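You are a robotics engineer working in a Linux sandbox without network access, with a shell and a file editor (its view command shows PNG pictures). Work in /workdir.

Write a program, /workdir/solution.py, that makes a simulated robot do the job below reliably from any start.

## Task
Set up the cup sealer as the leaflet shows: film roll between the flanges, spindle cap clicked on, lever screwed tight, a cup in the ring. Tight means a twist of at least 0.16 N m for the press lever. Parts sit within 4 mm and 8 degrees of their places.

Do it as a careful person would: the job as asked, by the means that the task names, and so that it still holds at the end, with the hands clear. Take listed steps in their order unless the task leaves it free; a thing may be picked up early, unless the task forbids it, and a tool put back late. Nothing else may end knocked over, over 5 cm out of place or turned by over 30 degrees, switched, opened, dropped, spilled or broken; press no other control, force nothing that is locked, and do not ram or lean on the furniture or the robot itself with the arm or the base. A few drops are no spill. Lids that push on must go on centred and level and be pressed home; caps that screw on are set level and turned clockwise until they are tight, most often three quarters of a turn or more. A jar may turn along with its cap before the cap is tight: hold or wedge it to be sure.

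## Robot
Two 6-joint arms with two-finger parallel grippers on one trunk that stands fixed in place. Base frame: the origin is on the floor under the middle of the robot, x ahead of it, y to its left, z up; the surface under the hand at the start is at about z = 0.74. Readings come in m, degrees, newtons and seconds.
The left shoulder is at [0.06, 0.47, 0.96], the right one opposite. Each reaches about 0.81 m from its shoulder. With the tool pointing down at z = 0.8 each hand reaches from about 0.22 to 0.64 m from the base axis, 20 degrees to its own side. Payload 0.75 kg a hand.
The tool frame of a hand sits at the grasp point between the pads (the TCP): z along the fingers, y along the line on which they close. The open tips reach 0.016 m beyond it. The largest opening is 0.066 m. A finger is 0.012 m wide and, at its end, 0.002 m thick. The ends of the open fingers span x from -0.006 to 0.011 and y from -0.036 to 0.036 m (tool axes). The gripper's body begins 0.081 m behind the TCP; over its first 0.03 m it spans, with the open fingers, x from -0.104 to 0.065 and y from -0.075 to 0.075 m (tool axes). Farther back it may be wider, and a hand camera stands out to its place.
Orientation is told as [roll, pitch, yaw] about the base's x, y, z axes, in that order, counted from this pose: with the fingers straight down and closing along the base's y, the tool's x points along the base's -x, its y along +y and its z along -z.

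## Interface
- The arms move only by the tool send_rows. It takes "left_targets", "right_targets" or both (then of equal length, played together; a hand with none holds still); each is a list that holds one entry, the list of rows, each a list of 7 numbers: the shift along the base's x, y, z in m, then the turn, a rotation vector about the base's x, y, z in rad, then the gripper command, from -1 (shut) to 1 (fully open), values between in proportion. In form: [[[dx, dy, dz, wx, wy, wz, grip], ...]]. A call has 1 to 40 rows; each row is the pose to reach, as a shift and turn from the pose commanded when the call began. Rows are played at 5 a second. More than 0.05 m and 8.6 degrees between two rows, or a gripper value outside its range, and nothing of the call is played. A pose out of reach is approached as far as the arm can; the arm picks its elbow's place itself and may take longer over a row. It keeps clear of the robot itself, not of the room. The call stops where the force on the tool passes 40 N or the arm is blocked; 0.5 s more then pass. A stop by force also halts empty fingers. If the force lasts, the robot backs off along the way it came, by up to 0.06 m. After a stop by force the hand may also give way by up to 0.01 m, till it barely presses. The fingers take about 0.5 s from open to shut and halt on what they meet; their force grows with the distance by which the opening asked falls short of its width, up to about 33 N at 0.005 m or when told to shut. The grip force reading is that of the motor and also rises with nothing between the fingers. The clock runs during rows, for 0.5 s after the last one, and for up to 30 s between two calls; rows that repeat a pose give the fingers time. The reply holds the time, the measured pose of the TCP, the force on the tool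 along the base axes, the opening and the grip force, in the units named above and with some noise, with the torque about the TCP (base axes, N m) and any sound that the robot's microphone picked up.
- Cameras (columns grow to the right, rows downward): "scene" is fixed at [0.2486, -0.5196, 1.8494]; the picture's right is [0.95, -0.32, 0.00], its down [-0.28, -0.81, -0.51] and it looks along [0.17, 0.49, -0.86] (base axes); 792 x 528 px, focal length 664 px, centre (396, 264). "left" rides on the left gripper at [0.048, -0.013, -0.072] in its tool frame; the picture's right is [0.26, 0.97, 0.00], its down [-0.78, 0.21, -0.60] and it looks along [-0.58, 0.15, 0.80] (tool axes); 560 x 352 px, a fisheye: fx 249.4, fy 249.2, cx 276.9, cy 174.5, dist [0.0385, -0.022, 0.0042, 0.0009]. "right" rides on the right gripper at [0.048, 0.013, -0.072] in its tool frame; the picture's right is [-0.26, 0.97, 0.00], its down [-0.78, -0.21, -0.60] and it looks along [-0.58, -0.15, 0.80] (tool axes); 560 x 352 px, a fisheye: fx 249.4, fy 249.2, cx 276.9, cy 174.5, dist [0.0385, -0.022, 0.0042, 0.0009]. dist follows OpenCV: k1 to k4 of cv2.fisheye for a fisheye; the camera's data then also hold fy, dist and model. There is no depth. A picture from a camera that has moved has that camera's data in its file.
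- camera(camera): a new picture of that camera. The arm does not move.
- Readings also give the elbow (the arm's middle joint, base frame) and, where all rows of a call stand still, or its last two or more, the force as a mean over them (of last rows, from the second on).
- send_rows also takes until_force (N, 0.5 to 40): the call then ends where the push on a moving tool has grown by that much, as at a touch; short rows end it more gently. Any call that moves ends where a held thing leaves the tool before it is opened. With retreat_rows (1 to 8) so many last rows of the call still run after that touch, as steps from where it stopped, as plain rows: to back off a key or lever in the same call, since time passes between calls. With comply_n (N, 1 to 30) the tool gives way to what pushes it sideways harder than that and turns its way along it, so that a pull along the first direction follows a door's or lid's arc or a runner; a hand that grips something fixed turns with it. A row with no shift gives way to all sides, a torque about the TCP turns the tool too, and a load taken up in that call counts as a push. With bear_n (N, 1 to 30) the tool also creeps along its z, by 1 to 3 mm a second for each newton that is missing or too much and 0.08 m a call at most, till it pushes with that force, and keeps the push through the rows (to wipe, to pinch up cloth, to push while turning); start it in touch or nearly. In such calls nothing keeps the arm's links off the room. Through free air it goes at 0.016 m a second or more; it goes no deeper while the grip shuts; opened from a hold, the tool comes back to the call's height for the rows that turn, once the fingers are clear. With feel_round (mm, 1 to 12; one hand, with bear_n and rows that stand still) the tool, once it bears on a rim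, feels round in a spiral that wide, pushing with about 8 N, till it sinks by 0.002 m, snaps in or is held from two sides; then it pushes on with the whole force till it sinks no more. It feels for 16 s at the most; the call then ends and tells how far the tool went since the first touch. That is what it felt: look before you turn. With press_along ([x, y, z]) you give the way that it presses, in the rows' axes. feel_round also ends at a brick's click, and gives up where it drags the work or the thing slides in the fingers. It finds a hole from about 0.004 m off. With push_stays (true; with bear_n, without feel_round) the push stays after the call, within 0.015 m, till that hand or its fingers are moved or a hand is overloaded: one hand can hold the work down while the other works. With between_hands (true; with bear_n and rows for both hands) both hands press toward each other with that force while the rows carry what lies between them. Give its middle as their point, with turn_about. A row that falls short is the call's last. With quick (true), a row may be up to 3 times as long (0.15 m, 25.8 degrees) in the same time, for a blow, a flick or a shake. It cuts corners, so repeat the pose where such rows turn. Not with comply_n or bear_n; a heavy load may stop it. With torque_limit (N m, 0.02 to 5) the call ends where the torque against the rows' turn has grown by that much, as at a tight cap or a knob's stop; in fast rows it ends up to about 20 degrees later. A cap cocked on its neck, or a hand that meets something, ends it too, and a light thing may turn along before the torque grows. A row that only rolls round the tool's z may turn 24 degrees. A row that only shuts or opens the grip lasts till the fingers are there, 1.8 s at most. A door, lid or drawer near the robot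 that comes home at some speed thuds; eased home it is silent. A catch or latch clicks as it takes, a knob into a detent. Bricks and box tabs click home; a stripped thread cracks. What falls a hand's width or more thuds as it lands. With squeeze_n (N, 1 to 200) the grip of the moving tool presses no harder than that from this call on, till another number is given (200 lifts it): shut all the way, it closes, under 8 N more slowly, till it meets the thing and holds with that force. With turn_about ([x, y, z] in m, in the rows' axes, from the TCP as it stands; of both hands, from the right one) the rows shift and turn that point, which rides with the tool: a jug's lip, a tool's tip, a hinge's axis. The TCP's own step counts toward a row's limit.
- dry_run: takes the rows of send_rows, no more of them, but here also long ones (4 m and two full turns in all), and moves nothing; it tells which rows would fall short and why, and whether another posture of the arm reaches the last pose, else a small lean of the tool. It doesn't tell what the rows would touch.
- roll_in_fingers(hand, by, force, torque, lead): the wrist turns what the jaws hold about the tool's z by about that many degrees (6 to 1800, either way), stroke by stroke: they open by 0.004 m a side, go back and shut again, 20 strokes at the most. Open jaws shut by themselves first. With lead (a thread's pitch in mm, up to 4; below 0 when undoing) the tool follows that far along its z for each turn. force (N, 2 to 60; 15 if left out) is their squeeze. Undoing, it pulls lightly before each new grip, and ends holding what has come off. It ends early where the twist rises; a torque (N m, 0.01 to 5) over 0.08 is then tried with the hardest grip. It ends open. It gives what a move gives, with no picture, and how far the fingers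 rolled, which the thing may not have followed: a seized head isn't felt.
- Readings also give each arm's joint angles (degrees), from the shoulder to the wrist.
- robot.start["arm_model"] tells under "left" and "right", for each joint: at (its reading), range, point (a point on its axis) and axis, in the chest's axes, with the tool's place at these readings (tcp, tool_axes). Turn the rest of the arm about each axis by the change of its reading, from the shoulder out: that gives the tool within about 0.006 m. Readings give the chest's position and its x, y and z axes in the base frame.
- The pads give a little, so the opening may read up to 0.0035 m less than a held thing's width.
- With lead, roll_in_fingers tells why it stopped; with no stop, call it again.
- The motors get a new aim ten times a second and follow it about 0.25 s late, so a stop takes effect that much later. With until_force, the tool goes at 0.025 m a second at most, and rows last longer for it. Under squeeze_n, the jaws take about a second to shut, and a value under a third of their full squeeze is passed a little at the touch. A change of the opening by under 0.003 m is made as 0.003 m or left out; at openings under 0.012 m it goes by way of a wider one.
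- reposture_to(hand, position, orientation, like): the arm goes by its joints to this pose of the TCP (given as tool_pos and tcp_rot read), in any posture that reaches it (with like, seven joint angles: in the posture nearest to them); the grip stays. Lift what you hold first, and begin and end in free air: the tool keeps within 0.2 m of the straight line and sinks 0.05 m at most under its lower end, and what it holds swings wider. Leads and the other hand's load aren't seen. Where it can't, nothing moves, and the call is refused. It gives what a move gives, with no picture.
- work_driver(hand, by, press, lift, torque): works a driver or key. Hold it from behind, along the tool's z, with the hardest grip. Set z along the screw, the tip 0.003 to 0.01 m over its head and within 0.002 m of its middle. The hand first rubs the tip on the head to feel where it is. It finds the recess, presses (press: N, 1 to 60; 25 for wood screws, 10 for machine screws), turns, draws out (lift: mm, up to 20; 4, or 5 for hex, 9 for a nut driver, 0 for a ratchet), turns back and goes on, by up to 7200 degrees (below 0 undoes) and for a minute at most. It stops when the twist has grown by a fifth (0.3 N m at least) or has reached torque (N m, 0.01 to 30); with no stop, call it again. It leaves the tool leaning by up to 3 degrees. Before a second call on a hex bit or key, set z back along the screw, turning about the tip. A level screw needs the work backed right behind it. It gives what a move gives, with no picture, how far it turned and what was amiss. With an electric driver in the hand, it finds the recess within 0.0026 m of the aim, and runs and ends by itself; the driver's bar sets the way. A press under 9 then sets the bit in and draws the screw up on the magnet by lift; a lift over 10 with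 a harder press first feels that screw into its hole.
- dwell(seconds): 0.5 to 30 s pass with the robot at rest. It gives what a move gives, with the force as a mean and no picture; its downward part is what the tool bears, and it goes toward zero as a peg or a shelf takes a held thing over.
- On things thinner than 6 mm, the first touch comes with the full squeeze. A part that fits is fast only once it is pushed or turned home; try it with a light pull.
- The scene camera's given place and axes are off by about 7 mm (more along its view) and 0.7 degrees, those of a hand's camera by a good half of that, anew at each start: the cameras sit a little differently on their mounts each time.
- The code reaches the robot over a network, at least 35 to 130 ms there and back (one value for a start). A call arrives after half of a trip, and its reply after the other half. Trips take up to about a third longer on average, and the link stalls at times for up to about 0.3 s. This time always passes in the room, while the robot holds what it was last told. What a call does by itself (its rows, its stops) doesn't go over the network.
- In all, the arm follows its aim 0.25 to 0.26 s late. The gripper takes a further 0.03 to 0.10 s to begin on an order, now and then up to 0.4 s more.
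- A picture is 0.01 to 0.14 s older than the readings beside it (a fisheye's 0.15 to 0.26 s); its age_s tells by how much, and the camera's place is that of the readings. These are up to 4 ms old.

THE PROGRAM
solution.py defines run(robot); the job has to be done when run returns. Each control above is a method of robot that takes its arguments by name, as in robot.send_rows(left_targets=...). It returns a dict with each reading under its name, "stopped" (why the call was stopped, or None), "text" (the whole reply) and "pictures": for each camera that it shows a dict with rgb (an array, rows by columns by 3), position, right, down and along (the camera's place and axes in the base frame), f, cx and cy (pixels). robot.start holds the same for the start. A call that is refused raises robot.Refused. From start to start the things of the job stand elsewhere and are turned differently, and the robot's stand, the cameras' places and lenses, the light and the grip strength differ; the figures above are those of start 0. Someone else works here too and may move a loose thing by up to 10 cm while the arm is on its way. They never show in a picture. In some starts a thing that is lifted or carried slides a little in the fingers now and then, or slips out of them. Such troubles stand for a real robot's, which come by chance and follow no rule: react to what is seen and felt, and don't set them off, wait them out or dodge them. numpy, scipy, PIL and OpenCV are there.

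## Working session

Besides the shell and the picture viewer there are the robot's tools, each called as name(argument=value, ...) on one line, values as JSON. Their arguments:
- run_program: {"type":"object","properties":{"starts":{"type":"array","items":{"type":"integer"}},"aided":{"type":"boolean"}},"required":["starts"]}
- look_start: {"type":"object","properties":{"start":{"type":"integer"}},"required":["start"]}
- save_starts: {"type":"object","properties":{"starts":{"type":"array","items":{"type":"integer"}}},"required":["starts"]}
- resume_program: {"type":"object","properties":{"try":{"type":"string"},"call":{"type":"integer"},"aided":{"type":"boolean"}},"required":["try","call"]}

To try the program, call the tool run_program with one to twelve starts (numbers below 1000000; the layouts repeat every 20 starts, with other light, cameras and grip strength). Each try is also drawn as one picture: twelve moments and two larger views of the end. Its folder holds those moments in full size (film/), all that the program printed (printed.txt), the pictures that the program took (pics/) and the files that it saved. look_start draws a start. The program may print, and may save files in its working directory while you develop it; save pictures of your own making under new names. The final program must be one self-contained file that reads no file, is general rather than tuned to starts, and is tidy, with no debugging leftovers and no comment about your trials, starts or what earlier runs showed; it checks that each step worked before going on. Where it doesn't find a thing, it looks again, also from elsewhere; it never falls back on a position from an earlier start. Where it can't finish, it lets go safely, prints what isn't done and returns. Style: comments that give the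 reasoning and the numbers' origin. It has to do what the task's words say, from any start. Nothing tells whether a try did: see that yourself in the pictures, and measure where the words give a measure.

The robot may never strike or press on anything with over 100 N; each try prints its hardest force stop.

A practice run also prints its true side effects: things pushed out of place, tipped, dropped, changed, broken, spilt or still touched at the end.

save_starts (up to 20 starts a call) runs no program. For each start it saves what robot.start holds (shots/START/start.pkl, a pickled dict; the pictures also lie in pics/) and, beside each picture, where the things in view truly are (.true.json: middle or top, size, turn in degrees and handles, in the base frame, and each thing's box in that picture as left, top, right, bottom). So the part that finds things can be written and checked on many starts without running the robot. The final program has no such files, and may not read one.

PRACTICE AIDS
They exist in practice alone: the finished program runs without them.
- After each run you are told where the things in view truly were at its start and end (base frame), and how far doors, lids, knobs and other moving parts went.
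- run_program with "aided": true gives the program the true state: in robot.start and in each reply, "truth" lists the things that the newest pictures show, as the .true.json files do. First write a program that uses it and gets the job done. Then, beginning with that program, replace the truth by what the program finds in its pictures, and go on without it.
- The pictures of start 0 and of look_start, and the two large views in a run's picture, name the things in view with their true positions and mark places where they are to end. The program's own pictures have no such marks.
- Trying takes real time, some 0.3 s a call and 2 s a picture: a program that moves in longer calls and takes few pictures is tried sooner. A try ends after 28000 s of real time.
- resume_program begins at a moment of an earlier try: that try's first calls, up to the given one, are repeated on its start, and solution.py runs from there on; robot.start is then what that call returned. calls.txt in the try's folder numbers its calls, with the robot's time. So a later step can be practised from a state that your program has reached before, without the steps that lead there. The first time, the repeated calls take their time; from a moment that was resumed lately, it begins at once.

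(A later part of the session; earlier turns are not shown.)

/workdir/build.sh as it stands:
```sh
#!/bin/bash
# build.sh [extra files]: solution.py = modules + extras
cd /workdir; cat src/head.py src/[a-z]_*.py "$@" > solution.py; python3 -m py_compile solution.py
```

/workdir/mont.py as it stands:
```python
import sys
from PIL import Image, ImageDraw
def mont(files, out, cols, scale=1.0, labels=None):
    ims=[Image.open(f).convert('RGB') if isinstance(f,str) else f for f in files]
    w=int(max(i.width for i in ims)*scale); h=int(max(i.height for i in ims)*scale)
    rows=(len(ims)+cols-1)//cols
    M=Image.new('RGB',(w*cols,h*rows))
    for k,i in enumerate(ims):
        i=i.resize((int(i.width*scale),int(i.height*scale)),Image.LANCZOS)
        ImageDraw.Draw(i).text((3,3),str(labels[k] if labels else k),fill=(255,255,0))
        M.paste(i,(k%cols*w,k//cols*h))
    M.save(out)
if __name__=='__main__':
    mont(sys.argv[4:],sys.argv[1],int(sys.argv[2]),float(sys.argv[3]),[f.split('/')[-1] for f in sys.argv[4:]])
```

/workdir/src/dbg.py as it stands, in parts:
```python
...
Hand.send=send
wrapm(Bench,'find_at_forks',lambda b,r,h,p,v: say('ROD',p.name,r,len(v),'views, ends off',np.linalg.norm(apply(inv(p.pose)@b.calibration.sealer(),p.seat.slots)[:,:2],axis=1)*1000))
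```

```bash
cd /workdir; for d in runs/063_start*; do echo "## $d $(grep -c 'PRINT done' $d/log.txt)"; grep -E "INJECT|ROD |PRINT [^d]|STOP|FIND|TEXT heard: [^s]|REVIEWED" $d/log.txt | tr -s ' ' | sed 's/views, ends off//; s/ |.*//' | cut -c1-110 | tr '\n' ';'; echo; done; P=runs/063_start423/pics; python3 mont.py tmp/m.png 3 0.9 $(ls $P/*.png | tail -6)
```

```text
## runs/063_start420 10
 692.7 INJECT roller 1 -14.940461962994876; 718.5 ROD roller True 3  [ 1.7 25.2]; 718.5 PRINT roller: the roller has not stayed in its place; 740.6 ROD roller True 3  [ 0.9 25.3]; 740.6 FIND find_in_seat roller True [384.8 101.2 894.6] [ -8.7 98.8 -12.8]; 845.8 ROD roller True 3  [0.7 0.8]; 943.4 INJECT winder 0 9.464104636522677; 969.5 ROD winder True 3  [20.2 0.3]; 969.5 PRINT winder: the winder has not stayed in its place;1000.4 ROD winder True 3  [20. 1.];1000.4 FIND find_in_seat winder True [ 432.4 89.2 1022.2] [ -5.1 99.3 -10.8];1120.4 ROD winder True 3  [0.7 0.6];2060.3 ROD roller True 3  [2.2 0.7];2071.9 ROD winder True 3  [0.5 0.9];2071.9 REVIEWED left: 1 lever;
## runs/063_start421 10
 708.9 INJECT roller 1 -8.826167269919669; 748.9 ROD roller True 3  [ 2.1 25.2]; 748.9 PRINT roller: the roller has not stayed in its place; 770.5 ROD roller True 3  [ 2.9 27.4]; 770.5 FIND find_in_seat roller True [388.6 49.9 893.9] [ -7.8 98.4 -16.1]; 869.1 ROD roller True 3  [1.3 0.5]; 948.3 INJECT winder 0 -12.54449813938145;1006.9 ROD winder False 5  [15.7 2.4];1006.9 PRINT winder: the winder isn't seen where it was put;1071.7 ROD winder False 5  [15.8 2.4];1071.7 FIND find_in_seat winder False;1114.0 FIND find_on_sealer winder True [305. 49.9 885.4] [13.8 99. 1.3];1226.4 ROD winder True 3  [0.7 0.5];2133.5 ROD roller True 5  [1.1 0.9];2153.6 ROD winder True 3  [0.7 0.5];2153.6 REVIEWED left: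 1 lever;
## runs/063_start422 10
 731.5 ROD roller True 3  [1.4 1.5]; 837.0 ROD winder True 3  [0.3 0.3];2005.5 ROD roller True 5  [1.7 1.2];2026.9 ROD winder True 3  [1. 0.4];2026.9 REVIEWED left: 1 lever;
## runs/063_start423 10
 480.7 STOP right the right arm was stopped: stopped in row 13 (right hand): the held thi q [ 13. 28. 110. 88.; 480.7 PRINT outer flange: the right arm was stopped: stopped in row 13 (right hand): the held thing left the ; 496.5 FIND find_near outer flange True [ 515. -215.5 761. ] [ 1.8 2.4 -100. ]; 532.2 REVIEWED left: 8 outer flange; 791.4 INJECT roller 0 -9.612294718064847; 816.8 ROD roller True 3  [24.8 0.8]; 816.8 PRINT roller: the roller has not stayed in its place; 855.6 ROD roller True 3  [25.7 2.5]; 855.6 FIND find_in_seat roller True [439.5 105. 895.6] [ 7.9 98.8 13.5]; 973.7 ROD roller True 3  [1.9 1.7];1047.8 INJECT winder 0 -12.436497412857355;1070.1 ROD winder True 3  [31.9 0.2];1070.1 PRINT winder: the winder has not stayed in its place;1098.7 ROD winder True 3  [31.9 0.9];1098.7 FIND find_in_seat winder True [470.5 94.5 998.8] [12.9 98.2 14.1];1228.5 ROD winder True 3  [1.7 0.5];2018.0 ROD roller True 3  [0.6 0.5];2030.8 ROD winder True 3  [0.6 0.5];2030.8 REVIEWED left: 1 lever;
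## runs/063_start424 10
 799.7 INJECT roller 0 -13.972974683464642; 827.3 ROD roller True 3  [25.8 1.6]; 827.3 PRINT roller: the roller has not stayed in its place; 859.7 ROD roller True 3  [25.2 1.3]; 859.7 FIND find_in_seat roller True [438.9 52. 895.6] [ 8.7 98.8 12.4]; 986.2 ROD roller True 3  [0.4 0.7];1067.5 INJECT winder 0 -9.993136076014597;1099.8 ROD winder True 3  [34. 0.5];1099.8 PRINT winder: the winder has not stayed in its place;1156.8 ROD winder True 4  [32.3 2.4];1156.8 FIND find_in_seat winder True [470.5 40.6 997.2] [10.6 98.1 16.2];1284.3 ROD winder True 3  [0.5 1.3];2271.5 ROD roller True 3  [0.5 0.3];2284.7 ROD winder True 3  [0.4 0.6];2284.7 REVIEWED left: 1 lever;
## runs/063_start425 10
 782.1 INJECT roller 1 -10.228574194418218; 813.7 ROD roller True 3  [ 0.5 26.1]; 813.7 PRINT roller: the roller has not stayed in its place; 831.1 ROD roller True 3  [ 0.4 26. ]; 831.1 FIND find_in_seat roller True [436.1 49.5 894.3] [ -9.4 98.8 -12.4]; 928.7 ROD roller True 3  [4.4 4.7];1009.1 INJECT winder 0 -7.750679316815944;1038.9 ROD winder True 3  [32.5 0.5];1038.9 PRINT winder: the winder has not stayed in its place;1069.9 ROD winder True 3  [33.2 1.7];1069.9 FIND find_in_seat winder True [466.1 39.6 997.7] [13.1 97.9 15.8];1184.0 ROD winder True 3  [0.4 0. ];1470.7 TEXT heard: thud, thud;1470.7 STOP left the left arm was stopped: stopped in row 21 (left hand): the held thi q [ 53. 17. 53. 12. 105;1470.7 PRINT cup: the left arm was stopped: stopped in row 21 (left hand): the held thing left the tool; the c;1486.4 FIND find_near cup True [245. 84.6 777.4] [-71.2 -68.6 15. ];1513.2 ROD roller True 3  [0.4 1.7];1527.0 ROD winder True 3  [0.3 0.3];1556.6 REVIEWED left: 2 cup;2337.5 ROD roller True 3  [1.4 1.3];2365.8 ROD winder True 3  [0.7 0.2];2365.8 REVIEWED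 left: 1 lever;
## runs/063_start426 10
 653.5 PRINT roller: a straight move of the left hand leaves its reach; 766.8 ROD roller True 3  [1.8 1.3]; 875.0 ROD winder True 3  [0.7 0.1];1663.1 ROD roller True 3  [1.2 2.2];1675.2 ROD winder True 3  [0.4 0.2];1675.2 REVIEWED left: 1 lever;
## runs/063_start427 10
 784.1 INJECT roller 0 -10.26987467007764; 818.8 ROD roller True 3  [25.7 0.6]; 818.8 PRINT roller: the roller has not stayed in its place; 859.0 ROD roller True 3  [26.5 2.5]; 859.0 FIND find_in_seat roller True [435.3 53.4 895.3] [ 8.2 98.6 14.3]; 975.9 ROD roller True 3  [0.6 1.2];1062.2 INJECT winder 0 -11.882711281372796;1091.8 ROD winder True 3  [32.9 0.3];1091.8 PRINT winder: the winder has not stayed in its place;1137.3 ROD winder True 4  [32.3 1.7];1137.3 FIND find_in_seat winder True [466.3 41.3 998.1] [12.1 98.1 15.1];1262.4 ROD winder True 3  [0.2 0.3];2109.8 ROD roller True 3  [1. 0.4];2132.1 ROD winder True 3  [0.6 0.5];2132.1 REVIEWED left: 1 lever;
## runs/063_start428 10
 471.0 STOP right the right arm was stopped: stopped in row 7 (right hand): the held thi q [ 8. 49. 59. 21. 86; 471.0 PRINT outer flange: the right arm was stopped: stopped in row 7 (right hand): the held thing left the t; 485.4 FIND find_near outer flange True [ 547.6 -318.5 788.4] [ 25.3 -96.6 -5.4]; 516.5 REVIEWED left: 8 outer flange; 690.1 PRINT roller: the roller is not where it was; 696.8 FIND find_near roller True [677.7 193.4 765.3] [-18.4 -98.3 2.6]; 767.4 PRINT roller: a straight move of the left hand leaves its reach; 851.6 INJECT roller 1 -14.671121094602409; 873.1 ROD roller True 3  [ 1.3 25.7]; 873.1 PRINT roller: the roller has not stayed in its place; 912.3 ROD roller True 3  [ 0.5 25.1]; 912.3 FIND find_in_seat roller True [440.9 -5. 894.8] [ -8.5 98.9 -12. ];1021.5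 ROD roller True 3  [1.2 0.8];1099.8 INJECT winder 0 -13.345308595739736;1123.2 ROD winder True 3  [35.2 0.9];1123.2 PRINT winder: the winder has not stayed in its place;1184.0 ROD winder True 5  [35.1 1. ];1184.0 FIND find_in_seat winder True [468.8 -14.4 998.2] [16.3 97.6 14.7];1292.5 ROD winder True 3  [1.1 0.5];2546.4 ROD roller True 3  [2.1 0.9];2569.0 ROD winder True 3  [0.4 0.3];2569.0 REVIEWED left: 1 lever;
## runs/063_start429 10
 690.8 INJECT roller 1 -10.091737378886197; 721.8 ROD roller True 3  [ 0.2 30.9]; 721.8 PRINT roller: the roller has not stayed in its place; 740.5 ROD roller True 3  [ 1.4 30.1]; 740.5 FIND find_in_seat roller True [433. 92.5 892.3] [ -9.1 98.2 -16.6]; 836.4 ROD roller True 3  [0.3 0.5]; 915.7 INJECT winder 0 -11.36822105212114; 941.3 ROD winder True 3  [32.6 0.8]; 941.3 PRINT winder: the winder has not stayed in its place; 970.2 ROD winder True 3  [33.1 1.6]; 970.2 FIND find_in_seat winder True [462.5 84.7 998. ] [13.5 97.8 15.7];1083.5 ROD winder True 3  [0.9 0.5];1400.5 TEXT heard: thud;1400.5 STOP left the left arm was stopped: stopped in row 9 (left hand): the held thi q [ 33. 18. 70. 0. 92. -;1400.5 PRINT cup: the left arm was stopped: stopped in row 9 (left hand): the held thing left the tool; the co;1421.9 FIND find_near cup True [450.1 377.6 778.3] [-67.9 70.7 19.7];1446.3 ROD roller True 3  [4.1 3.1];1457.8 ROD winder True 3  [0.9 0.6];1495.9 REVIEWED left: 2 cup;2143.0 ROD roller True 3  [3.8 2.9];2153.9 ROD winder True 3  [0.9 0.6];2153.9 REVIEWED left: 1 lever;
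```

View /workdir/tmp/m.png

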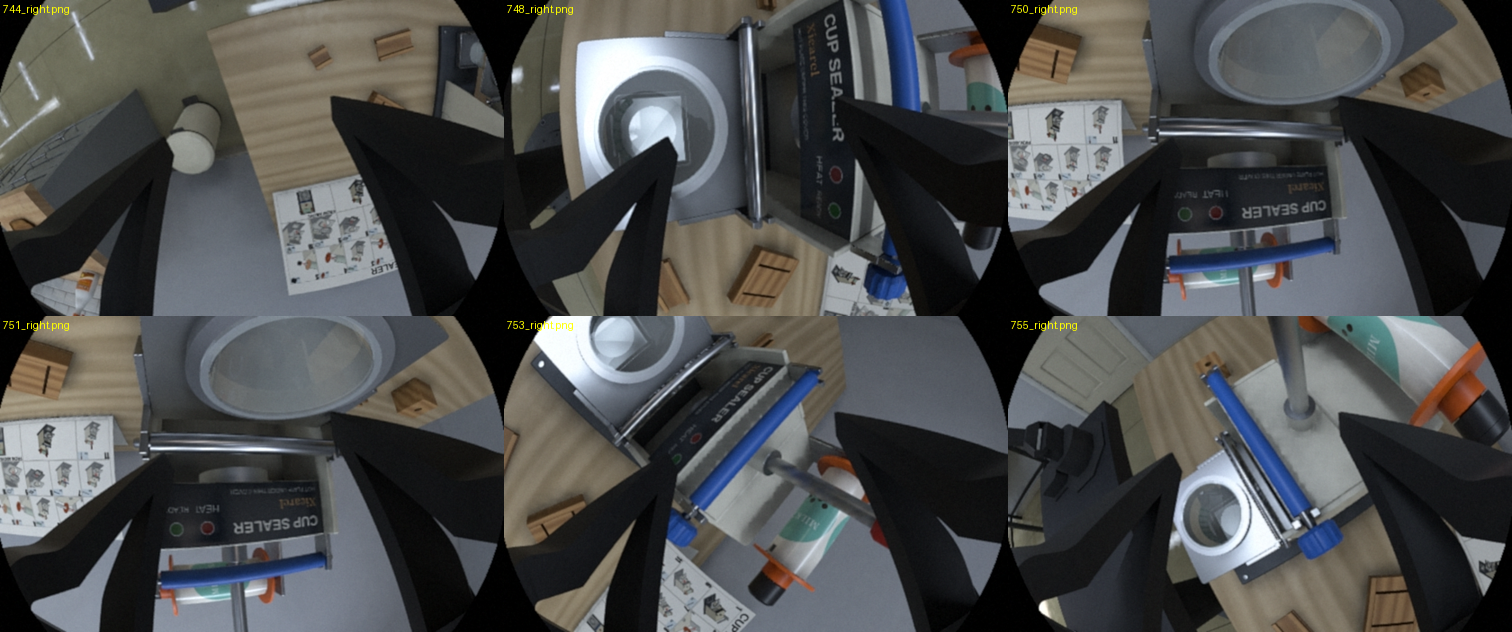

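```bash
cd /workdir && ./build.sh && diff tmp/solution_060.py solution.py; sed -n 1,25p solution.py; awk '{ if (length($0)>m) m=length($0) } END {print "widest", m}' solution.py tmp/solution_060.py; awk 'length($0)>128 {print FILENAME": "FNR": "length($0)}' solution.py; python3 -m pyflakes solution.py 2>&1 | head -5; cp solution.py tmp/solution_064.py; rm -rf tmp/src_064; cp -r src tmp/src_064
```

```text
1614a1615
>         self.slots, self.landings = [], []  # for a rod: where its ends belong, and all the places in which it may come to lie
1635c1636,1637
<     """A seat for a rod whose axis comes to lie so high over the floor of two forks' slots."""
---
>     """A seat for a rod whose axis comes to lie so high over the floor of two forks' slots. An end that misses its slot
>     stays on top of the fork, or drops before or behind it where the sealer leaves room."""
1637c1639,1644
<     return Seat(place, -EZ, 15, aside=aside, others=[(place @ pose(rot_y(math.pi)), 2.0)] * either_way)
---
>     seat = Seat(place, -EZ, 15, aside=aside, others=[(place @ pose(rot_y(math.pi)), 2.0)] * either_way)
>     seat.slots = apply(place, on_axis(-82, 82, 2) * MM)
>     misses = np.array([(0, 0, 0), (-7, 0, 13), (0, 0, 15), (7, 0, 13), (-18, 0, -22), (18, 0, -22)]) * MM
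>     misses = misses[SEALER.distance(seat.slots[0] + misses) > 0]
>     seat.landings = [frame(b - a, EZ, (a + b) / 2) for a in seat.slots[0] + misses for b in seat.slots[1] + misses]
>     return seat
2115a2123,2156
>     def find_as_put(self, hand, part, views):
>         """Look for a part where it is thought to be, adding to the given views."""
>         for doubt in (1, 2.5, 2.5):
>             views += self.side_view(hand, part, [unit(part.middle - view.pose[:3, 3]) for view in views])
>             fit = part.fit(views, part.pose, *np.array([3 * MM, 3 * DEG, 3 * MM, 3 * DEG]) * doubt)
>             if fit.believable:
>                 self.record(part, fit.pose)
>                 return True
>         return False
> 
>     def find_at_forks(self, hand, part, views):
>         """The same for a rod. The sealer's edges run along it and can pass for its outline, so every place in which it may
>         have landed is tried, in three views or more, until the slots are clearly better or worse than any other place."""
>         supposed, sealer = copy.copy(part), self.calibration.sealer
>         supposed.pose = sealer() @ part.seat.place
>         for count in range(len(views) + 1, 6):
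>             views += self.side_view(hand, supposed, [unit(supposed.middle - view.pose[:3, 3]) for view in views])
>             if count >= 3:
>                 fits = [part.fit(views, sealer() @ T, 2 * MM, 1.2 * DEG, 2 * MM, 1.2 * DEG) for T in part.seat.landings]
>                 best = max(fits, key=lambda fit: fit.share)
>                 rivals = [fit.share for fit in fits if self.in_slots(part, fit.pose) != self.in_slots(part, best.pose)]
>                 # The true place has a share of 0.6 to 0.8, and mostly 0.05 to 0.25 more than the next best.
>                 if best.share > max([0.51, *rivals]) + 0.04:
>                     break
>         found = best.believable and best.share > 0.5
>         if found:
>             self.record(part, best.pose)
>         return found
> 
>     def in_slots(self, part, T):
>         """Whether a rod at this pose has both its ends in the forks; an end that has missed is 14 mm off or more."""
>         slots = apply(inv(T) @ self.calibration.sealer(), part.seat.slots)
>         return np.linalg.norm(slots[:, :2], axis=1).max() < 7 * MM
> 
2120a2162,2164
>         hand = self.use(self.nearest(supposed))
>         if part.seat.landings:
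>             return self.find_at_forks(hand, part, views)
2122,2123c2166
<             ways = [unit(supposed.middle - view.pose[:3, 3]) for view in views]
<             views += self.side_view(self.use(self.nearest(supposed)), supposed, ways)
---
>             views += self.side_view(hand, supposed, [unit(supposed.middle - view.pose[:3, 3]) for view in views])
2404a2448,2449
>         if part.seat.landings and not self.holder(part):
>             return self.in_slots(part, part.pose)
2409,2419c2454,2459
<     def measure(self, hand, part, doubt=1.0):
<         """Fit a part that is on its way in the hand's present picture and one from aside; gives these views."""
<         views = [hand.look()]
<         for _ in range(3):
<             views += self.side_view(hand, part, [unit(part.middle - view.pose[:3, 3]) for view in views])
<             fit = part.fit(views, part.pose, *np.array([3 * MM, 3 * DEG, 3 * MM, 3 * DEG]) * doubt)
<             if fit.believable:
<                 self.record(part, fit.pose)
<                 return views
<             doubt = 2.5
<         raise Trouble("the %s isn't seen where it was put" % part.name)
---
>     def measure(self, hand, part):
>         """Fit a part that is on its way in the hand's present picture and others from aside; gives these views."""
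>         views, find = [hand.look()], self.find_at_forks if part.seat.landings else self.find_as_put
>         if not find(hand, part, views):
>             raise Trouble("the %s isn't seen where it was put" % part.name)
>         return views
2557,2560c2597,2600
<     def review(self):
<         """After a fall or a knock, see whether the parts that lie loose in their seats are still there."""
<         if not any(hand.jarred for hand in self.hands):
<             return
---
>     def review(self, last=False):
>         """After a fall or a knock, see whether the parts that lie loose in their seats are still there. The rods lie so
>         open that a mere touch could lift them out unheard, so they are also looked at last of all."""
>         jarred = any(hand.jarred for hand in self.hands)
2563c2603
<             if part.done and not part.fastened:
---
>             if part.done and not part.fastened and (jarred or last and part.seat.landings):
2590c2630
<                     self.review()
---
>                     self.review(last=part is self.parts[-1])
"""Sets up the cup sealer in the leaflet's order: flange, film roll, flange, cap, roller, winder, pan, ring, cup, lever.

The arms are soft and their readings err by several millimetres and degrees, while the seats leave a millimetre or two.
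So all is measured against the sealer itself. Edge models of the sealer and of the parts are fitted in the hands'
pictures, and every picture of the sealer improves a model of each arm's errors. Each part is then

  1. fitted from close by, gripped so that the same grip also serves for its seat, and lifted,
  2. measured in the fingers by the other hand's camera, just before its seat,
  3. put in, and slid, pushed or screwed home,
  4. measured again; the cap also has to be heard to click, and the lever has to be felt to be tight.

A step that fails raises Trouble. The hands are then freed, and the part is looked for and taken anew."""

import copy
import functools
import math

import cv2
import numpy as np
from scipy.spatial import cKDTree
from scipy.spatial.transform import Rotation

cv2.setNumThreads(1)  # the pictures are small


widest 128
python3.13: No module named pyflakes
```

run_program(starts=[430,431,432,433,434,435,436,437,438,439], aided=false)

```text
start 430: the program ran to its end; ended at 1773 s after 627 calls; force stops 2, the hardest at 40 N; side effects: none; picture: runs/064_start430/film.png
truly, at the start (base frame, m): orange flange middle [0.547, -0.148, 0.788], turned 118.0 degrees; orange flange middle [0.586, -0.221, 0.788], turned 118.0 degrees; film roll middle [0.403, -0.2, 0.776], turned -149.0 degrees; steel roller middle [0.671, 0.326, 0.766], turned 78.0 degrees; blue winder middle [0.592, 0.385, 0.766], turned 93.0 degrees; drip pan middle [0.318, 0.504, 0.756], turned -108.0 degrees; cup ring middle [0.335, 0.293, 0.75], turned -125.0 degrees; plastic cup middle [0.479, 0.324, 0.792], turned -93.0 degrees; spindle cap middle [0.355, -0.342, 0.768], turned -86.0 degrees; press lever middle [0.505, 0.546, 0.753],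 turned -175.0 degrees; roll rest middle [0.403, -0.2, 0.746], turned -60.0 degrees
truly, at the end (base frame, m): orange flange middle [0.615, 0.169, 1.054], turned -180.0 degrees; orange flange middle [0.615, 0.018, 1.054], turned 0.0 degrees; film roll middle [0.615, 0.094, 1.054], turned 0.0 degrees; steel roller middle [0.444, 0.099, 0.905], turned 0.0 degrees; blue winder middle [0.481, 0.09, 1.012], turned 0.0 degrees; drip pan middle [0.37, 0.099, 0.771], turned -90.0 degrees; cup ring middle [0.372, 0.101, 0.88], turned -20.0 degrees; plastic cup middle [0.373, 0.102, 0.84], turned 22.0 degrees; spindle cap middle [0.615, -0.006, 1.055], turned 0.0 degrees; press lever middle [0.528, 0.1, 1.09], turned 118.0 degrees; cap rest middle [0.353, -0.342, 0.746], turned -87.0 degrees; lever block middle [0.49, 0.48, 0.765], turned -90.0 degrees
inner flange: the right arm was stopped: stopped in row 7 (right hand): the force on the tool passed its limit at 40 N (the readings are from after the stop); the commanded pose is now the measured one
done: inner flange
done: film roll
done: outer flange
done: cap
done: roller
done: winder
pan: the pan is not where it was
done: pan
done: ring
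done: cup
done: lever

start 431: the program ran to its end; ended at 1796 s after 613 calls; force stops 0; side effects: none; picture: runs/064_start431/film.png
truly, at the start (base frame, m): orange flange middle [0.537, -0.124, 0.788], turned 63.0 degrees; orange flange middle [0.499, -0.198, 0.788], turned 63.0 degrees; film roll middle [0.385, -0.076, 0.776], turned 178.0 degrees; steel roller middle [0.72, 0.288, 0.766], turned 74.0 degrees; blue winder middle [0.624, 0.372, 0.766], turned 87.0 degrees; drip pan middle [0.35, 0.524, 0.756], turned -155.0 degrees; cup ring middle [0.329, 0.302, 0.75], turned -101.0 degrees; plastic cup middle [0.495, 0.298, 0.792], turned -121.0 degrees; spindle cap middle [0.328, -0.202, 0.768], turned -61.0 degrees; press lever middle [0.398, 0.528, 0.765], turned 146.0 degrees; roll rest middle [0.385, -0.075, 0.746], turned -88.0 degrees; cap rest middle [0.328, -0.202, 0.746], turned -61.0 degrees
truly, at the end (base frame, m): orange flange middle [0.615, 0.169, 1.054], turned -180.0 degrees; orange flange middle [0.615, 0.018, 1.054], turned 0.0 degrees; film roll middle [0.615, 0.093, 1.054], turned 0.0 degrees; steel roller middle [0.444, 0.101, 0.905], turned 0.0 degrees; blue winder middle [0.48, 0.091, 1.012], turned 0.0 degrees; drip pan middle [0.37, 0.1, 0.771], turned -90.0 degrees; cup ring middle [0.372, 0.101, 0.88], turned 6.0 degrees; plastic cup middle [0.372, 0.1, 0.84], turned -24.0 degrees; spindle cap middle [0.615, -0.006, 1.055], turned 0.0 degrees; press lever middle [0.528, 0.1, 1.09], turned -162.0 degrees; lever block middle [0.494, 0.479, 0.765], turned -93.0 degrees
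done: inner flange
done: film roll
done: outer flange
done: cap
done: roller
done: winder
done: pan
done: ring
done: cup
lever: the lever is not where it was
done: lever

start 432: the program ran to its end; ended at 1698 s after 603 calls; force stops 0; side effects: none; picture: runs/064_start432/film.png
truly, at the start (base frame, m): orange flange middle [0.52, -0.159, 0.788], turned 85.0 degrees; orange flange middle [0.512, -0.241, 0.788], turned 85.0 degrees; film roll middle [0.355, -0.176, 0.776], turned 155.0 degrees; steel roller middle [0.651, 0.313, 0.766], turned 99.0 degrees; blue winder middle [0.59, 0.336, 0.766], turned 85.0 degrees; drip pan middle [0.339, 0.517, 0.756], turned -103.0 degrees; cup ring middle [0.331, 0.348, 0.75], turned -161.0 degrees; plastic cup middle [0.48, 0.325, 0.792], turned -90.0 degrees; spindle cap middle [0.357, -0.311, 0.768], turned -61.0 degrees; press lever middle [0.504, 0.569, 0.753], turned -37.0 degrees; roll rest middle [0.355, -0.176, 0.746], turned -115.0 degrees
truly, at the end (base frame, m): orange flange middle [0.615, 0.169, 1.054], turned -179.0 degrees; orange flange middle [0.615, 0.018, 1.054], turned 0.0 degrees; film roll middle [0.615, 0.093, 1.054], turned 0.0 degrees; steel roller middle [0.445, 0.101, 0.905], turned 0.0 degrees; blue winder middle [0.48, 0.09, 1.012], turned 0.0 degrees; drip pan middle [0.37, 0.101, 0.771], turned -90.0 degrees; cup ring middle [0.372, 0.101, 0.88], turned 6.0 degrees; plastic cup middle [0.372, 0.1, 0.84], turned -150.0 degrees; spindle cap middle [0.615, -0.006, 1.055], turned 0.0 degrees; press lever middle [0.528, 0.1, 1.09], turned 151.0 degrees; cap rest middle [0.358, -0.311, 0.746], turned -61.0 degrees
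done: inner flange
done: film roll
done: outer flange
done: cap
done: roller
done: winder
done: pan
done: ring
done: cup
done: lever

start 433: the program ran to its end; ended at 1868 s after 663 calls; force stops 0; side effects: none; picture: runs/064_start433/film.png
truly, at the start (base frame, m): orange flange middle [0.507, -0.137, 0.788], turned 85.0 degrees; orange flange middle [0.5, -0.22, 0.788], turned 85.0 degrees; film roll middle [0.368, -0.099, 0.776], turned 170.0 degrees; steel roller middle [0.68, 0.241, 0.766], turned 104.0 degrees; blue winder middle [0.602, 0.33, 0.766], turned 83.0 degrees; drip pan middle [0.357, 0.526, 0.756], turned 4.0 degrees; cup ring middle [0.333, 0.293, 0.75], turned -89.0 degrees; plastic cup middle [0.476, 0.304, 0.792], turned -82.0 degrees; spindle cap middle [0.566, -0.29, 0.768], turned -93.0 degrees; press lever middle [0.571, 0.596, 0.753], turned 145.0 degrees; roll rest middle [0.368, -0.099, 0.746], turned -101.0 degrees
truly, at the end (base frame, m): orange flange middle [0.615, 0.169, 1.054], turned -180.0 degrees; orange flange middle [0.615, 0.019, 1.054], turned 1.0 degrees; film roll middle [0.615, 0.094, 1.054], turned 0.0 degrees; steel roller middle [0.445, 0.101, 0.905], turned 0.0 degrees; blue winder middle [0.48, 0.092, 1.012], turned 0.0 degrees; drip pan middle [0.37, 0.1, 0.771], turned -91.0 degrees; cup ring middle [0.372, 0.101, 0.88], turned -40.0 degrees; plastic cup middle [0.372, 0.101, 0.84], turned -117.0 degrees; spindle cap middle [0.615, -0.006, 1.055], turned 0.0 degrees; press lever middle [0.528, 0.1, 1.09], turned -160.0 degrees; lever block middle [0.49, 0.48, 0.765], turned -90.0 degrees
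done: inner flange
done: film roll
done: outer flange
done: cap
done: roller
done: winder
pan: the left arm was stopped: stopped in row 6 (left hand): the held thing left the tool; the commanded pose is now the measured one
done: pan
done: ring
done: cup
done: lever

start 434: the program ran to its end; ended at 2067 s after 669 calls; force stops 4, the hardest at 49 N; side effects: none; picture: runs/064_start434/film.png
truly, at the start (base frame, m): orange flange middle [0.501, -0.072, 0.788], turned 88.0 degrees; orange flange middle [0.498, -0.154, 0.788], turned 88.0 degrees; film roll middle [0.38, -0.151, 0.776], turned -177.0 degrees; steel roller middle [0.72, 0.277, 0.766], turned 155.0 degrees; blue winder middle [0.578, 0.335, 0.766], turned 79.0 degrees; drip pan middle [0.423, 0.508, 0.756], turned -67.0 degrees; cup ring middle [0.326, 0.301, 0.75], turned 39.0 degrees; plastic cup middle [0.48, 0.32, 0.792], turned -90.0 degrees; spindle cap middle [0.355, -0.277, 0.768], turned -124.0 degrees; press lever middle [0.553, 0.51, 0.844], turned -88.0 degrees; roll rest middle [0.38, -0.151, 0.746], turned -88.0 degrees; cap rest middle [0.355, -0.276, 0.746], turned -124.0 degrees; flange rest middle [0.5, -0.113, 0.753], turned -92.0 degrees
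truly, at the end (base frame, m): orange flange middle [0.615, 0.169, 1.054], turned -180.0 degrees; orange flange middle [0.615, 0.018, 1.054], turned 1.0 degrees; film roll middle [0.615, 0.094, 1.054], turned 0.0 degrees; steel roller middle [0.445, 0.101, 0.905], turned 0.0 degrees; blue winder middle [0.48, 0.09, 1.012], turned 0.0 degrees; drip pan middle [0.37, 0.1, 0.771], turned -89.0 degrees; cup ring middle [0.372, 0.101, 0.88], turned 148.0 degrees; plastic cup middle [0.373, 0.1, 0.84], turned -36.0 degrees; spindle cap middle [0.615, -0.006, 1.055], turned 0.0 degrees; press lever middle [0.528, 0.1, 1.09], turned -89.0 degrees
done: inner flange
done: film roll
outer flange: the right arm was stopped: stopped in row 9 (right hand): the force on the tool passed its limit at 43 N (the readings are from after the stop); the commanded pose is now the measured one
outer flange: the right arm was stopped: stopped in row 13 (right hand): the force on the tool passed its limit at 40 N (the readings are from after the stop); the commanded pose is now the measured one
outer flange: a straight move of the right hand leaves its reach
done: outer flange
done: cap
done: roller
done: winder
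done: pan
done: ring
done: cup
done: lever

start 435: the program ran to its end; ended at 1709 s after 595 calls; force stops 0; side effects: none; picture: runs/064_start435/film.png
truly, at the start (base frame, m): orange flange middle [0.471, -0.062, 0.788], turned 82.0 degrees; orange flange middle [0.46, -0.144, 0.788], turned 82.0 degrees; film roll middle [0.327, -0.187, 0.776], turned 150.0 degrees; steel roller middle [0.697, 0.339, 0.766], turned 133.0 degrees; blue winder middle [0.593, 0.33, 0.766], turned 94.0 degrees; drip pan middle [0.364, 0.457, 0.756], turned 79.0 degrees; cup ring middle [0.354, 0.282, 0.75], turned -86.0 degrees; plastic cup middle [0.5, 0.328, 0.792], turned -87.0 degrees; spindle cap middle [0.515, -0.284, 0.768], turned -83.0 degrees; press lever middle [0.49, 0.604, 0.753], turned -161.0 degrees; roll rest middle [0.327, -0.187, 0.746], turned -121.0 degrees; flange rest middle [0.466, -0.103, 0.753], turned -98.0 degrees
truly, at the end (base frame, m): orange flange middle [0.615, 0.169, 1.054], turned -180.0 degrees; orange flange middle [0.615, 0.019, 1.054], turned 1.0 degrees; film roll middle [0.615, 0.094, 1.054], turned 0.0 degrees; steel roller middle [0.444, 0.099, 0.905], turned 0.0 degrees; blue winder middle [0.48, 0.09, 1.012], turned 0.0 degrees; drip pan middle [0.37, 0.101, 0.771], turned -90.0 degrees; cup ring middle [0.372, 0.1, 0.88], turned -55.0 degrees; plastic cup middle [0.372, 0.101, 0.84], turned 73.0 degrees; spindle cap middle [0.615, -0.006, 1.055], turned 0.0 degrees; press lever middle [0.528, 0.1, 1.09], turned 107.0 degrees; lever block middle [0.49, 0.48, 0.765], turned -90.0 degrees
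done: inner flange
done: film roll
done: outer flange
done: cap
done: roller
done: winder
done: pan
done: ring
done: cup
done: lever

start 436: the program ran to its end; ended at 1897 s after 676 calls; force stops 0; side effects: none; picture: runs/064_start436/film.png
truly, at the start (base frame, m): orange flange middle [0.495, -0.098, 0.788], turned 50.0 degrees; orange flange middle [0.442, -0.161, 0.788], turned 50.0 degrees; film roll middle [0.31, -0.153, 0.776], turned -165.0 degrees; steel roller middle [0.688, 0.307, 0.766], turned 135.0 degrees; blue winder middle [0.577, 0.318, 0.766], turned 96.0 degrees; drip pan middle [0.353, 0.561, 0.756], turned -164.0 degrees; cup ring middle [0.338, 0.29, 0.75], turned -70.0 degrees; plastic cup middle [0.477, 0.339, 0.792], turned 176.0 degrees; spindle cap middle [0.349, -0.334, 0.768], turned -106.0 degrees; press lever middle [0.579, 0.546, 0.753], turned 176.0 degrees; roll rest middle [0.31, -0.153, 0.746], turned -75.0 degrees; flange rest middle [0.469, -0.129, 0.753], turned -130.0 degrees
truly, at the end (base frame, m): orange flange middle [0.615, 0.169, 1.054], turned -180.0 degrees; orange flange middle [0.615, 0.018, 1.054], turned 1.0 degrees; film roll middle [0.615, 0.094, 1.054], turned 0.0 degrees; steel roller middle [0.445, 0.101, 0.905], turned 0.0 degrees; blue winder middle [0.48, 0.09, 1.012], turned 0.0 degrees; drip pan middle [0.37, 0.101, 0.771], turned -90.0 degrees; cup ring middle [0.371, 0.101, 0.88], turned 72.0 degrees; plastic cup middle [0.372, 0.101, 0.84], turned -18.0 degrees; spindle cap middle [0.615, -0.006, 1.055], turned 0.0 degrees; press lever middle [0.528, 0.1, 1.09], turned -160.0 degrees; cap rest middle [0.349, -0.334, 0.746], turned -106.0 degrees; lever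 block middle [0.49, 0.48, 0.765], turned -90.0 degrees
done: inner flange
done: film roll
done: outer flange
done: cap
done: roller
done: winder
pan: the left arm was stopped: stopped in row 8 (left hand): the held thing left the tool; the commanded pose is now the measured one
done: pan
done: ring
done: cup
done: lever

start 437: the program ran to its end; ended at 1623 s after 559 calls; force stops 0; side effects: none; picture: runs/064_start437/film.png
truly, at the start (base frame, m): orange flange middle [0.472, -0.062, 0.788], turned 113.0 degrees; orange flange middle [0.504, -0.138, 0.788], turned 113.0 degrees; film roll middle [0.344, -0.104, 0.776], turned -162.0 degrees; steel roller middle [0.666, 0.325, 0.766], turned 87.0 degrees; blue winder middle [0.59, 0.32, 0.766], turned 83.0 degrees; drip pan middle [0.325, 0.501, 0.756], turned -12.0 degrees; cup ring middle [0.331, 0.27, 0.75], turned -83.0 degrees; plastic cup middle [0.472, 0.315, 0.792], turned -79.0 degrees; spindle cap middle [0.47, -0.329, 0.768], turned -108.0 degrees; press lever middle [0.507, 0.549, 0.753], turned -52.0 degrees; roll rest middle [0.344, -0.104, 0.746], turned -73.0 degrees
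truly, at the end (base frame, m): orange flange middle [0.615, 0.169, 1.054], turned 180.0 degrees; orange flange middle [0.615, 0.018, 1.054], turned 1.0 degrees; film roll middle [0.615, 0.094, 1.054], turned 0.0 degrees; steel roller middle [0.445, 0.101, 0.905], turned 0.0 degrees; blue winder middle [0.481, 0.091, 1.012], turned 0.0 degrees; drip pan middle [0.37, 0.101, 0.771], turned -90.0 degrees; cup ring middle [0.371, 0.101, 0.88], turned -20.0 degrees; plastic cup middle [0.37, 0.1, 0.84], turned -106.0 degrees; spindle cap middle [0.615, -0.006, 1.055], turned 0.0 degrees; press lever middle [0.528, 0.1, 1.09], turned 142.0 degrees; lever block middle [0.49, 0.48, 0.765], turned -90.0 degrees
done: inner flange
done: film roll
done: outer flange
done: cap
done: roller
done: winder
done: pan
done: ring
done: cup
done: lever

start 438: the program ran to its end; ended at 1773 s after 664 calls; force stops 0; side effects: none; picture: runs/064_start438/film.png
truly, at the start (base frame, m): orange flange middle [0.565, -0.203, 0.788], turned 91.0 degrees; orange flange middle [0.566, -0.286, 0.788], turned 91.0 degrees; film roll middle [0.42, -0.123, 0.776], turned -140.0 degrees; steel roller middle [0.681, 0.271, 0.766], turned 62.0 degrees; blue winder middle [0.598, 0.33, 0.766], turned 90.0 degrees; drip pan middle [0.338, 0.459, 0.756], turned 7.0 degrees; cup ring middle [0.333, 0.223, 0.75], turned -95.0 degrees; plastic cup middle [0.475, 0.228, 0.792], turned 163.0 degrees; spindle cap middle [0.434, -0.237, 0.768], turned -56.0 degrees; press lever middle [0.583, 0.547, 0.753], turned 138.0 degrees; roll rest middle [0.42, -0.122, 0.746], turned -51.0 degrees; cap rest middle [0.434, -0.237, 0.746], turned -56.0 degrees
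truly, at the end (base frame, m): orange flange middle [0.615, 0.119, 1.054], turned -180.0 degrees; orange flange middle [0.615, -0.031, 1.054], turned 0.0 degrees; film roll middle [0.615, 0.044, 1.054], turned 0.0 degrees; steel roller middle [0.444, 0.049, 0.905], turned 0.0 degrees; blue winder middle [0.48, 0.04, 1.012], turned 0.0 degrees; drip pan middle [0.37, 0.051, 0.771], turned -90.0 degrees; cup ring middle [0.371, 0.051, 0.88], turned 48.0 degrees; plastic cup middle [0.371, 0.051, 0.84], turned -161.0 degrees; spindle cap middle [0.615, -0.056, 1.055], turned 0.0 degrees; press lever middle [0.528, 0.05, 1.09], turned -173.0 degrees; lever block middle [0.49, 0.43, 0.765], turned -90.0 degrees
done: inner flange
done: film roll
done: outer flange
done: cap
done: roller
done: winder
done: pan
done: ring
done: cup
done: lever

start 439: the program ran to its end; ended at 1709 s after 589 calls; force stops 0; side effects: none; picture: runs/064_start439/film.png
truly, at the start (base frame, m): orange flange middle [0.499, -0.147, 0.788], turned 125.0 degrees; orange flange middle [0.547, -0.214, 0.788], turned 125.0 degrees; film roll middle [0.332, -0.152, 0.776], turned -151.0 degrees; steel roller middle [0.648, 0.323, 0.766], turned 120.0 degrees; blue winder middle [0.573, 0.314, 0.766], turned 85.0 degrees; drip pan middle [0.332, 0.473, 0.756], turned 43.0 degrees; cup ring middle [0.331, 0.318, 0.75], turned -78.0 degrees; plastic cup middle [0.471, 0.282, 0.792], turned -94.0 degrees; spindle cap middle [0.411, -0.355, 0.768], turned -55.0 degrees; press lever middle [0.496, 0.42, 0.753], turned -60.0 degrees; roll rest middle [0.332, -0.152, 0.746], turned -62.0 degrees
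truly, at the end (base frame, m): orange flange middle [0.615, 0.169, 1.054], turned -180.0 degrees; orange flange middle [0.615, 0.018, 1.054], turned -2.0 degrees; film roll middle [0.615, 0.094, 1.054], turned 0.0 degrees; steel roller middle [0.444, 0.099, 0.905], turned 0.0 degrees; blue winder middle [0.48, 0.09, 1.012], turned 0.0 degrees; drip pan middle [0.37, 0.1, 0.771], turned -89.0 degrees; cup ring middle [0.372, 0.101, 0.88], turned 47.0 degrees; plastic cup middle [0.372, 0.101, 0.84], turned -43.0 degrees; spindle cap middle [0.615, -0.006, 1.055], turned 0.0 degrees; press lever middle [0.528, 0.1, 1.09], turned 30.0 degrees; lever block middle [0.49, 0.48, 0.765], turned -90.0 degrees; cap rest middle [0.412, -0.354, 0.746], turned -55.0 degrees
done: inner flange
done: film roll
done: outer flange
done: cap
done: roller
done: winder
done: pan
ring: the ring is not where it was
done: ring
done: cup
done: lever
```

```bash
cd /workdir; cmp solution.py tmp/solution_064.py && echo same; wc solution.py; ls runs | tail -15; ls runs/064_start434 runs/064_start434/film; cat runs/064_start434/printed.txt
```

```text
same
  2769  19295 149143 solution.py
063_start425
063_start426
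063_start427
063_start428
063_start429
064_start430
064_start431
064_start432
064_start433
064_start434
064_start435
064_start436
064_start437
064_start438
064_start439
runs/064_start434:
calls.txt
film
film.png
pics
printed.txt
solution.py

runs/064_start434/film:
00_0s.png
01_36s.png
02_110s.png
03_183s.png
04_289s.png
05_464s.png
06_661s.png
07_1037s.png
08_1224s.png
09_1436s.png
10_1773s.png
11_2067s.png
done: inner flange
done: film roll
outer flange: the right arm was stopped: stopped in row 9 (right hand): the force on the tool passed its limit at 43 N (the readings are from after the stop); the commanded pose is now the measured one
outer flange: the right arm was stopped: stopped in row 13 (right hand): the force on the tool passed its limit at 40 N (the readings are from after the stop); the commanded pose is now the measured one
outer flange: a straight move of the right hand leaves its reach
done: outer flange
done: cap
done: roller
done: winder
done: pan
done: ring
done: cup
done: lever
```

```bash
cd /workdir; grep -n -i "stop\|force" runs/064_start434/calls.txt | head -40; wc runs/064_start434/calls.txt; head -5 runs/064_start434/calls.txt
```

```text
  669  2676 14444 runs/064_start434/calls.txt
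1 0.5 s camera
2 1.5 s camera
3 1.8 s camera
4 4.1 s reposture_to
5 6.1 s reposture_to
```

View /workdir/runs/064_start434/film.png

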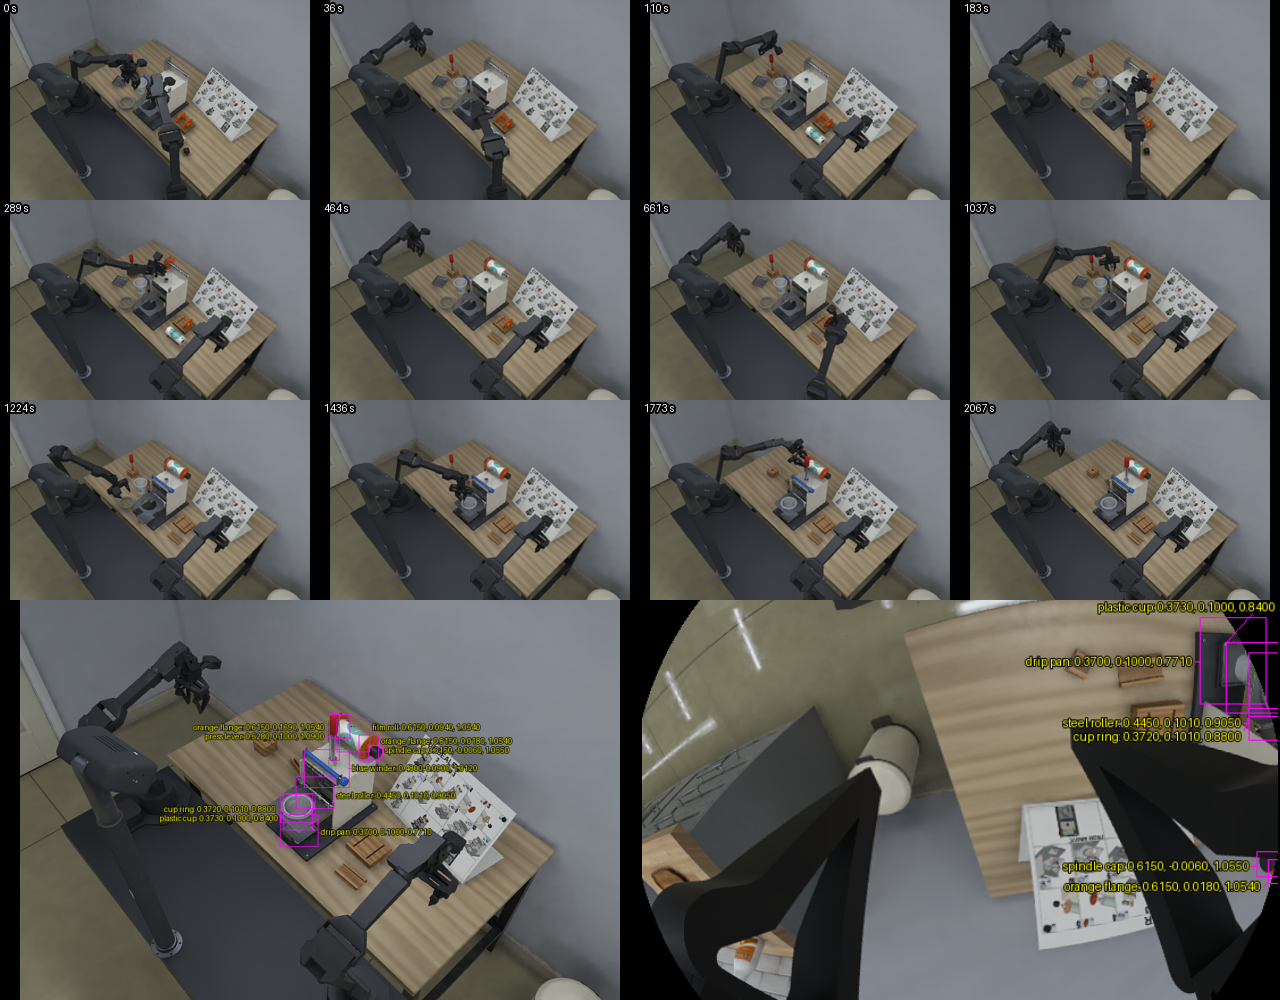

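```bash
cd /workdir; sed -n 60,260p runs/064_start434/calls.txt | paste - - - - | column -t | head -60; ls runs/064_start434/pics | grep png | head -120 | paste - - - - - -; cat runs/064_start430/printed.txt
```

```text
000_left.png	000_right.png	000_scene.png	001_scene.png	002_right.png	003_left.png
009_right.png	012_right.png	015_right.png	018_right.png	020_right.png	023_right.png
025_right.png	028_right.png	030_right.png	034_left.png	038_left.png	042_left.png
045_left.png	047_left.png	050_left.png	052_left.png	055_left.png	057_left.png
061_right.png	064_right.png	067_right.png	073_right.png	075_right.png	078_left.png
080_left.png	092_right.png	095_right.png	099_left.png	101_left.png	110_left.png
112_left.png	116_left.png	119_left.png	127_left.png	129_left.png	133_right.png
135_right.png	139_right.png	143_right.png	148_right.png	151_left.png	153_left.png
163_right.png	167_right.png	171_left.png	173_left.png	181_left.png	183_left.png
187_right.png	189_right.png	191_right.png	197_right.png	200_right.png	202_left.png
204_left.png	216_right.png	219_left.png	221_left.png	233_right.png	235_left.png
237_left.png	242_right.png	245_left.png	247_left.png	258_right.png	260_right.png
262_right.png	264_right.png	267_left.png	269_left.png	271_right.png	273_right.png
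276_right.png	280_right.png	282_right.png	286_right.png	289_right.png	291_left.png
293_left.png	304_right.png	306_right.png	308_right.png	310_right.png	314_right.png
318_right.png	320_right.png	322_left.png	324_left.png	334_right.png	336_right.png
339_left.png	343_left.png	345_left.png	349_left.png	352_left.png	354_right.png
356_right.png	366_left.png	368_left.png	370_left.png	373_left.png	377_left.png
379_left.png	383_left.png	385_left.png	387_right.png	389_right.png	399_left.png
401_left.png	403_left.png	405_left.png	407_left.png	410_left.png	415_left.png
inner flange: the right arm was stopped: stopped in row 7 (right hand): the force on the tool passed its limit at 40 N (the readings are from after the stop); the commanded pose is now the measured one
done: inner flange
done: film roll
done: outer flange
done: cap
done: roller
done: winder
pan: the pan is not where it was
done: pan
done: ring
done: cup
done: leverbash: column: command not found
```

```bash
cd /workdir; sed -n 184,300p runs/064_start434/calls.txt | paste - - - - ; cd runs/064_start434/pics; python3 /workdir/mont.py /workdir/tmp/m434.png 4 0.65 187_right.png 189_right.png 191_right.png 197_right.png 200_right.png 202_left.png 204_left.png 216_right.png 219_left.png 221_left.png 233_right.png 235_left.png 237_left.png 242_right.png 245_left.png 247_left.png 258_right.png 260_right.png 262_right.png 264_right.png
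```

```text
184 562.5 s send_rows	185 562.6 s camera	186 570.0 s send_rows	187 573.4 s send_rows
188 574.8 s send_rows	189 577.9 s send_rows	190 579.8 s send_rows	191 587.7 s send_rows
192 591.1 s send_rows	193 594.2 s send_rows	194 595.1 s reposture_to	195 597.6 s send_rows
196 597.8 s camera	197 604.9 s send_rows	198 605.0 s camera	199 609.0 s send_rows
200 609.2 s camera	201 616.5 s send_rows	202 626.3 s send_rows	203 628.7 s send_rows
204 628.9 s camera	205 638.0 s send_rows	206 639.9 s send_rows	207 640.1 s camera
208 648.8 s send_rows	209 648.9 s camera	210 657.9 s send_rows	211 660.6 s send_rows
212 663.6 s send_rows	213 666.1 s send_rows	214 667.8 s send_rows	215 669.2 s send_rows
216 670.6 s send_rows	217 673.5 s send_rows	218 679.9 s send_rows	219 680.1 s camera
220 682.9 s send_rows	221 683.0 s camera	222 686.3 s send_rows	223 686.5 s camera
224 690.2 s send_rows	225 690.4 s camera	226 699.8 s send_rows	227 700.0 s camera
228 706.9 s send_rows	229 707.1 s camera	230 713.7 s send_rows	231 713.9 s camera
232 722.1 s send_rows	233 722.3 s camera	234 734.3 s send_rows	235 735.1 s send_rows
236 735.3 s camera	237 745.6 s send_rows	238 746.5 s send_rows	239 746.6 s camera
240 749.1 s send_rows	241 749.3 s camera	242 752.2 s send_rows	243 754.1 s send_rows
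244 757.4 s send_rows	245 757.5 s camera	246 767.0 s send_rows	247 770.3 s send_rows
248 770.5 s camera	249 778.0 s send_rows	250 778.1 s camera	251 783.6 s send_rows
252 783.7 s camera	253 784.8 s reposture_to	254 791.9 s send_rows	255 794.9 s send_rows
256 796.4 s send_rows	257 799.4 s send_rows	258 802.3 s send_rows	259 803.6 s send_rows
260 805.1 s send_rows	261 808.1 s send_rows	262 808.3 s camera	263 817.2 s send_rows
264 817.4 s camera	265 824.6 s send_rows	266 824.8 s camera	267 831.4 s send_rows
268 831.5 s camera	269 834.1 s send_rows	270 835.6 s send_rows	271 835.7 s camera
272 838.5 s send_rows	273 840.3 s send_rows	274 843.6 s send_rows	275 843.8 s camera
276 852.6 s send_rows	277 852.7 s camera	278 860.8 s send_rows	279 860.9 s camera
280 868.4 s send_rows	281 868.5 s camera	282 874.9 s send_rows	283 878.0 s send_rows
284 881.1 s send_rows	285 883.2 s send_rows	286 886.8 s send_rows	287 888.1 s send_rows
288 890.4 s send_rows	289 893.5 s send_rows	290 893.6 s camera	291 901.3 s send_rows
292 901.5 s camera	293 911.1 s send_rows	294 918.6 s send_rows	295 918.7 s camera
296 929.1 s send_rows	297 931.0 s send_rows	298 931.1 s camera	299 933.8 s send_rows
300 933.9 s camera			
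```

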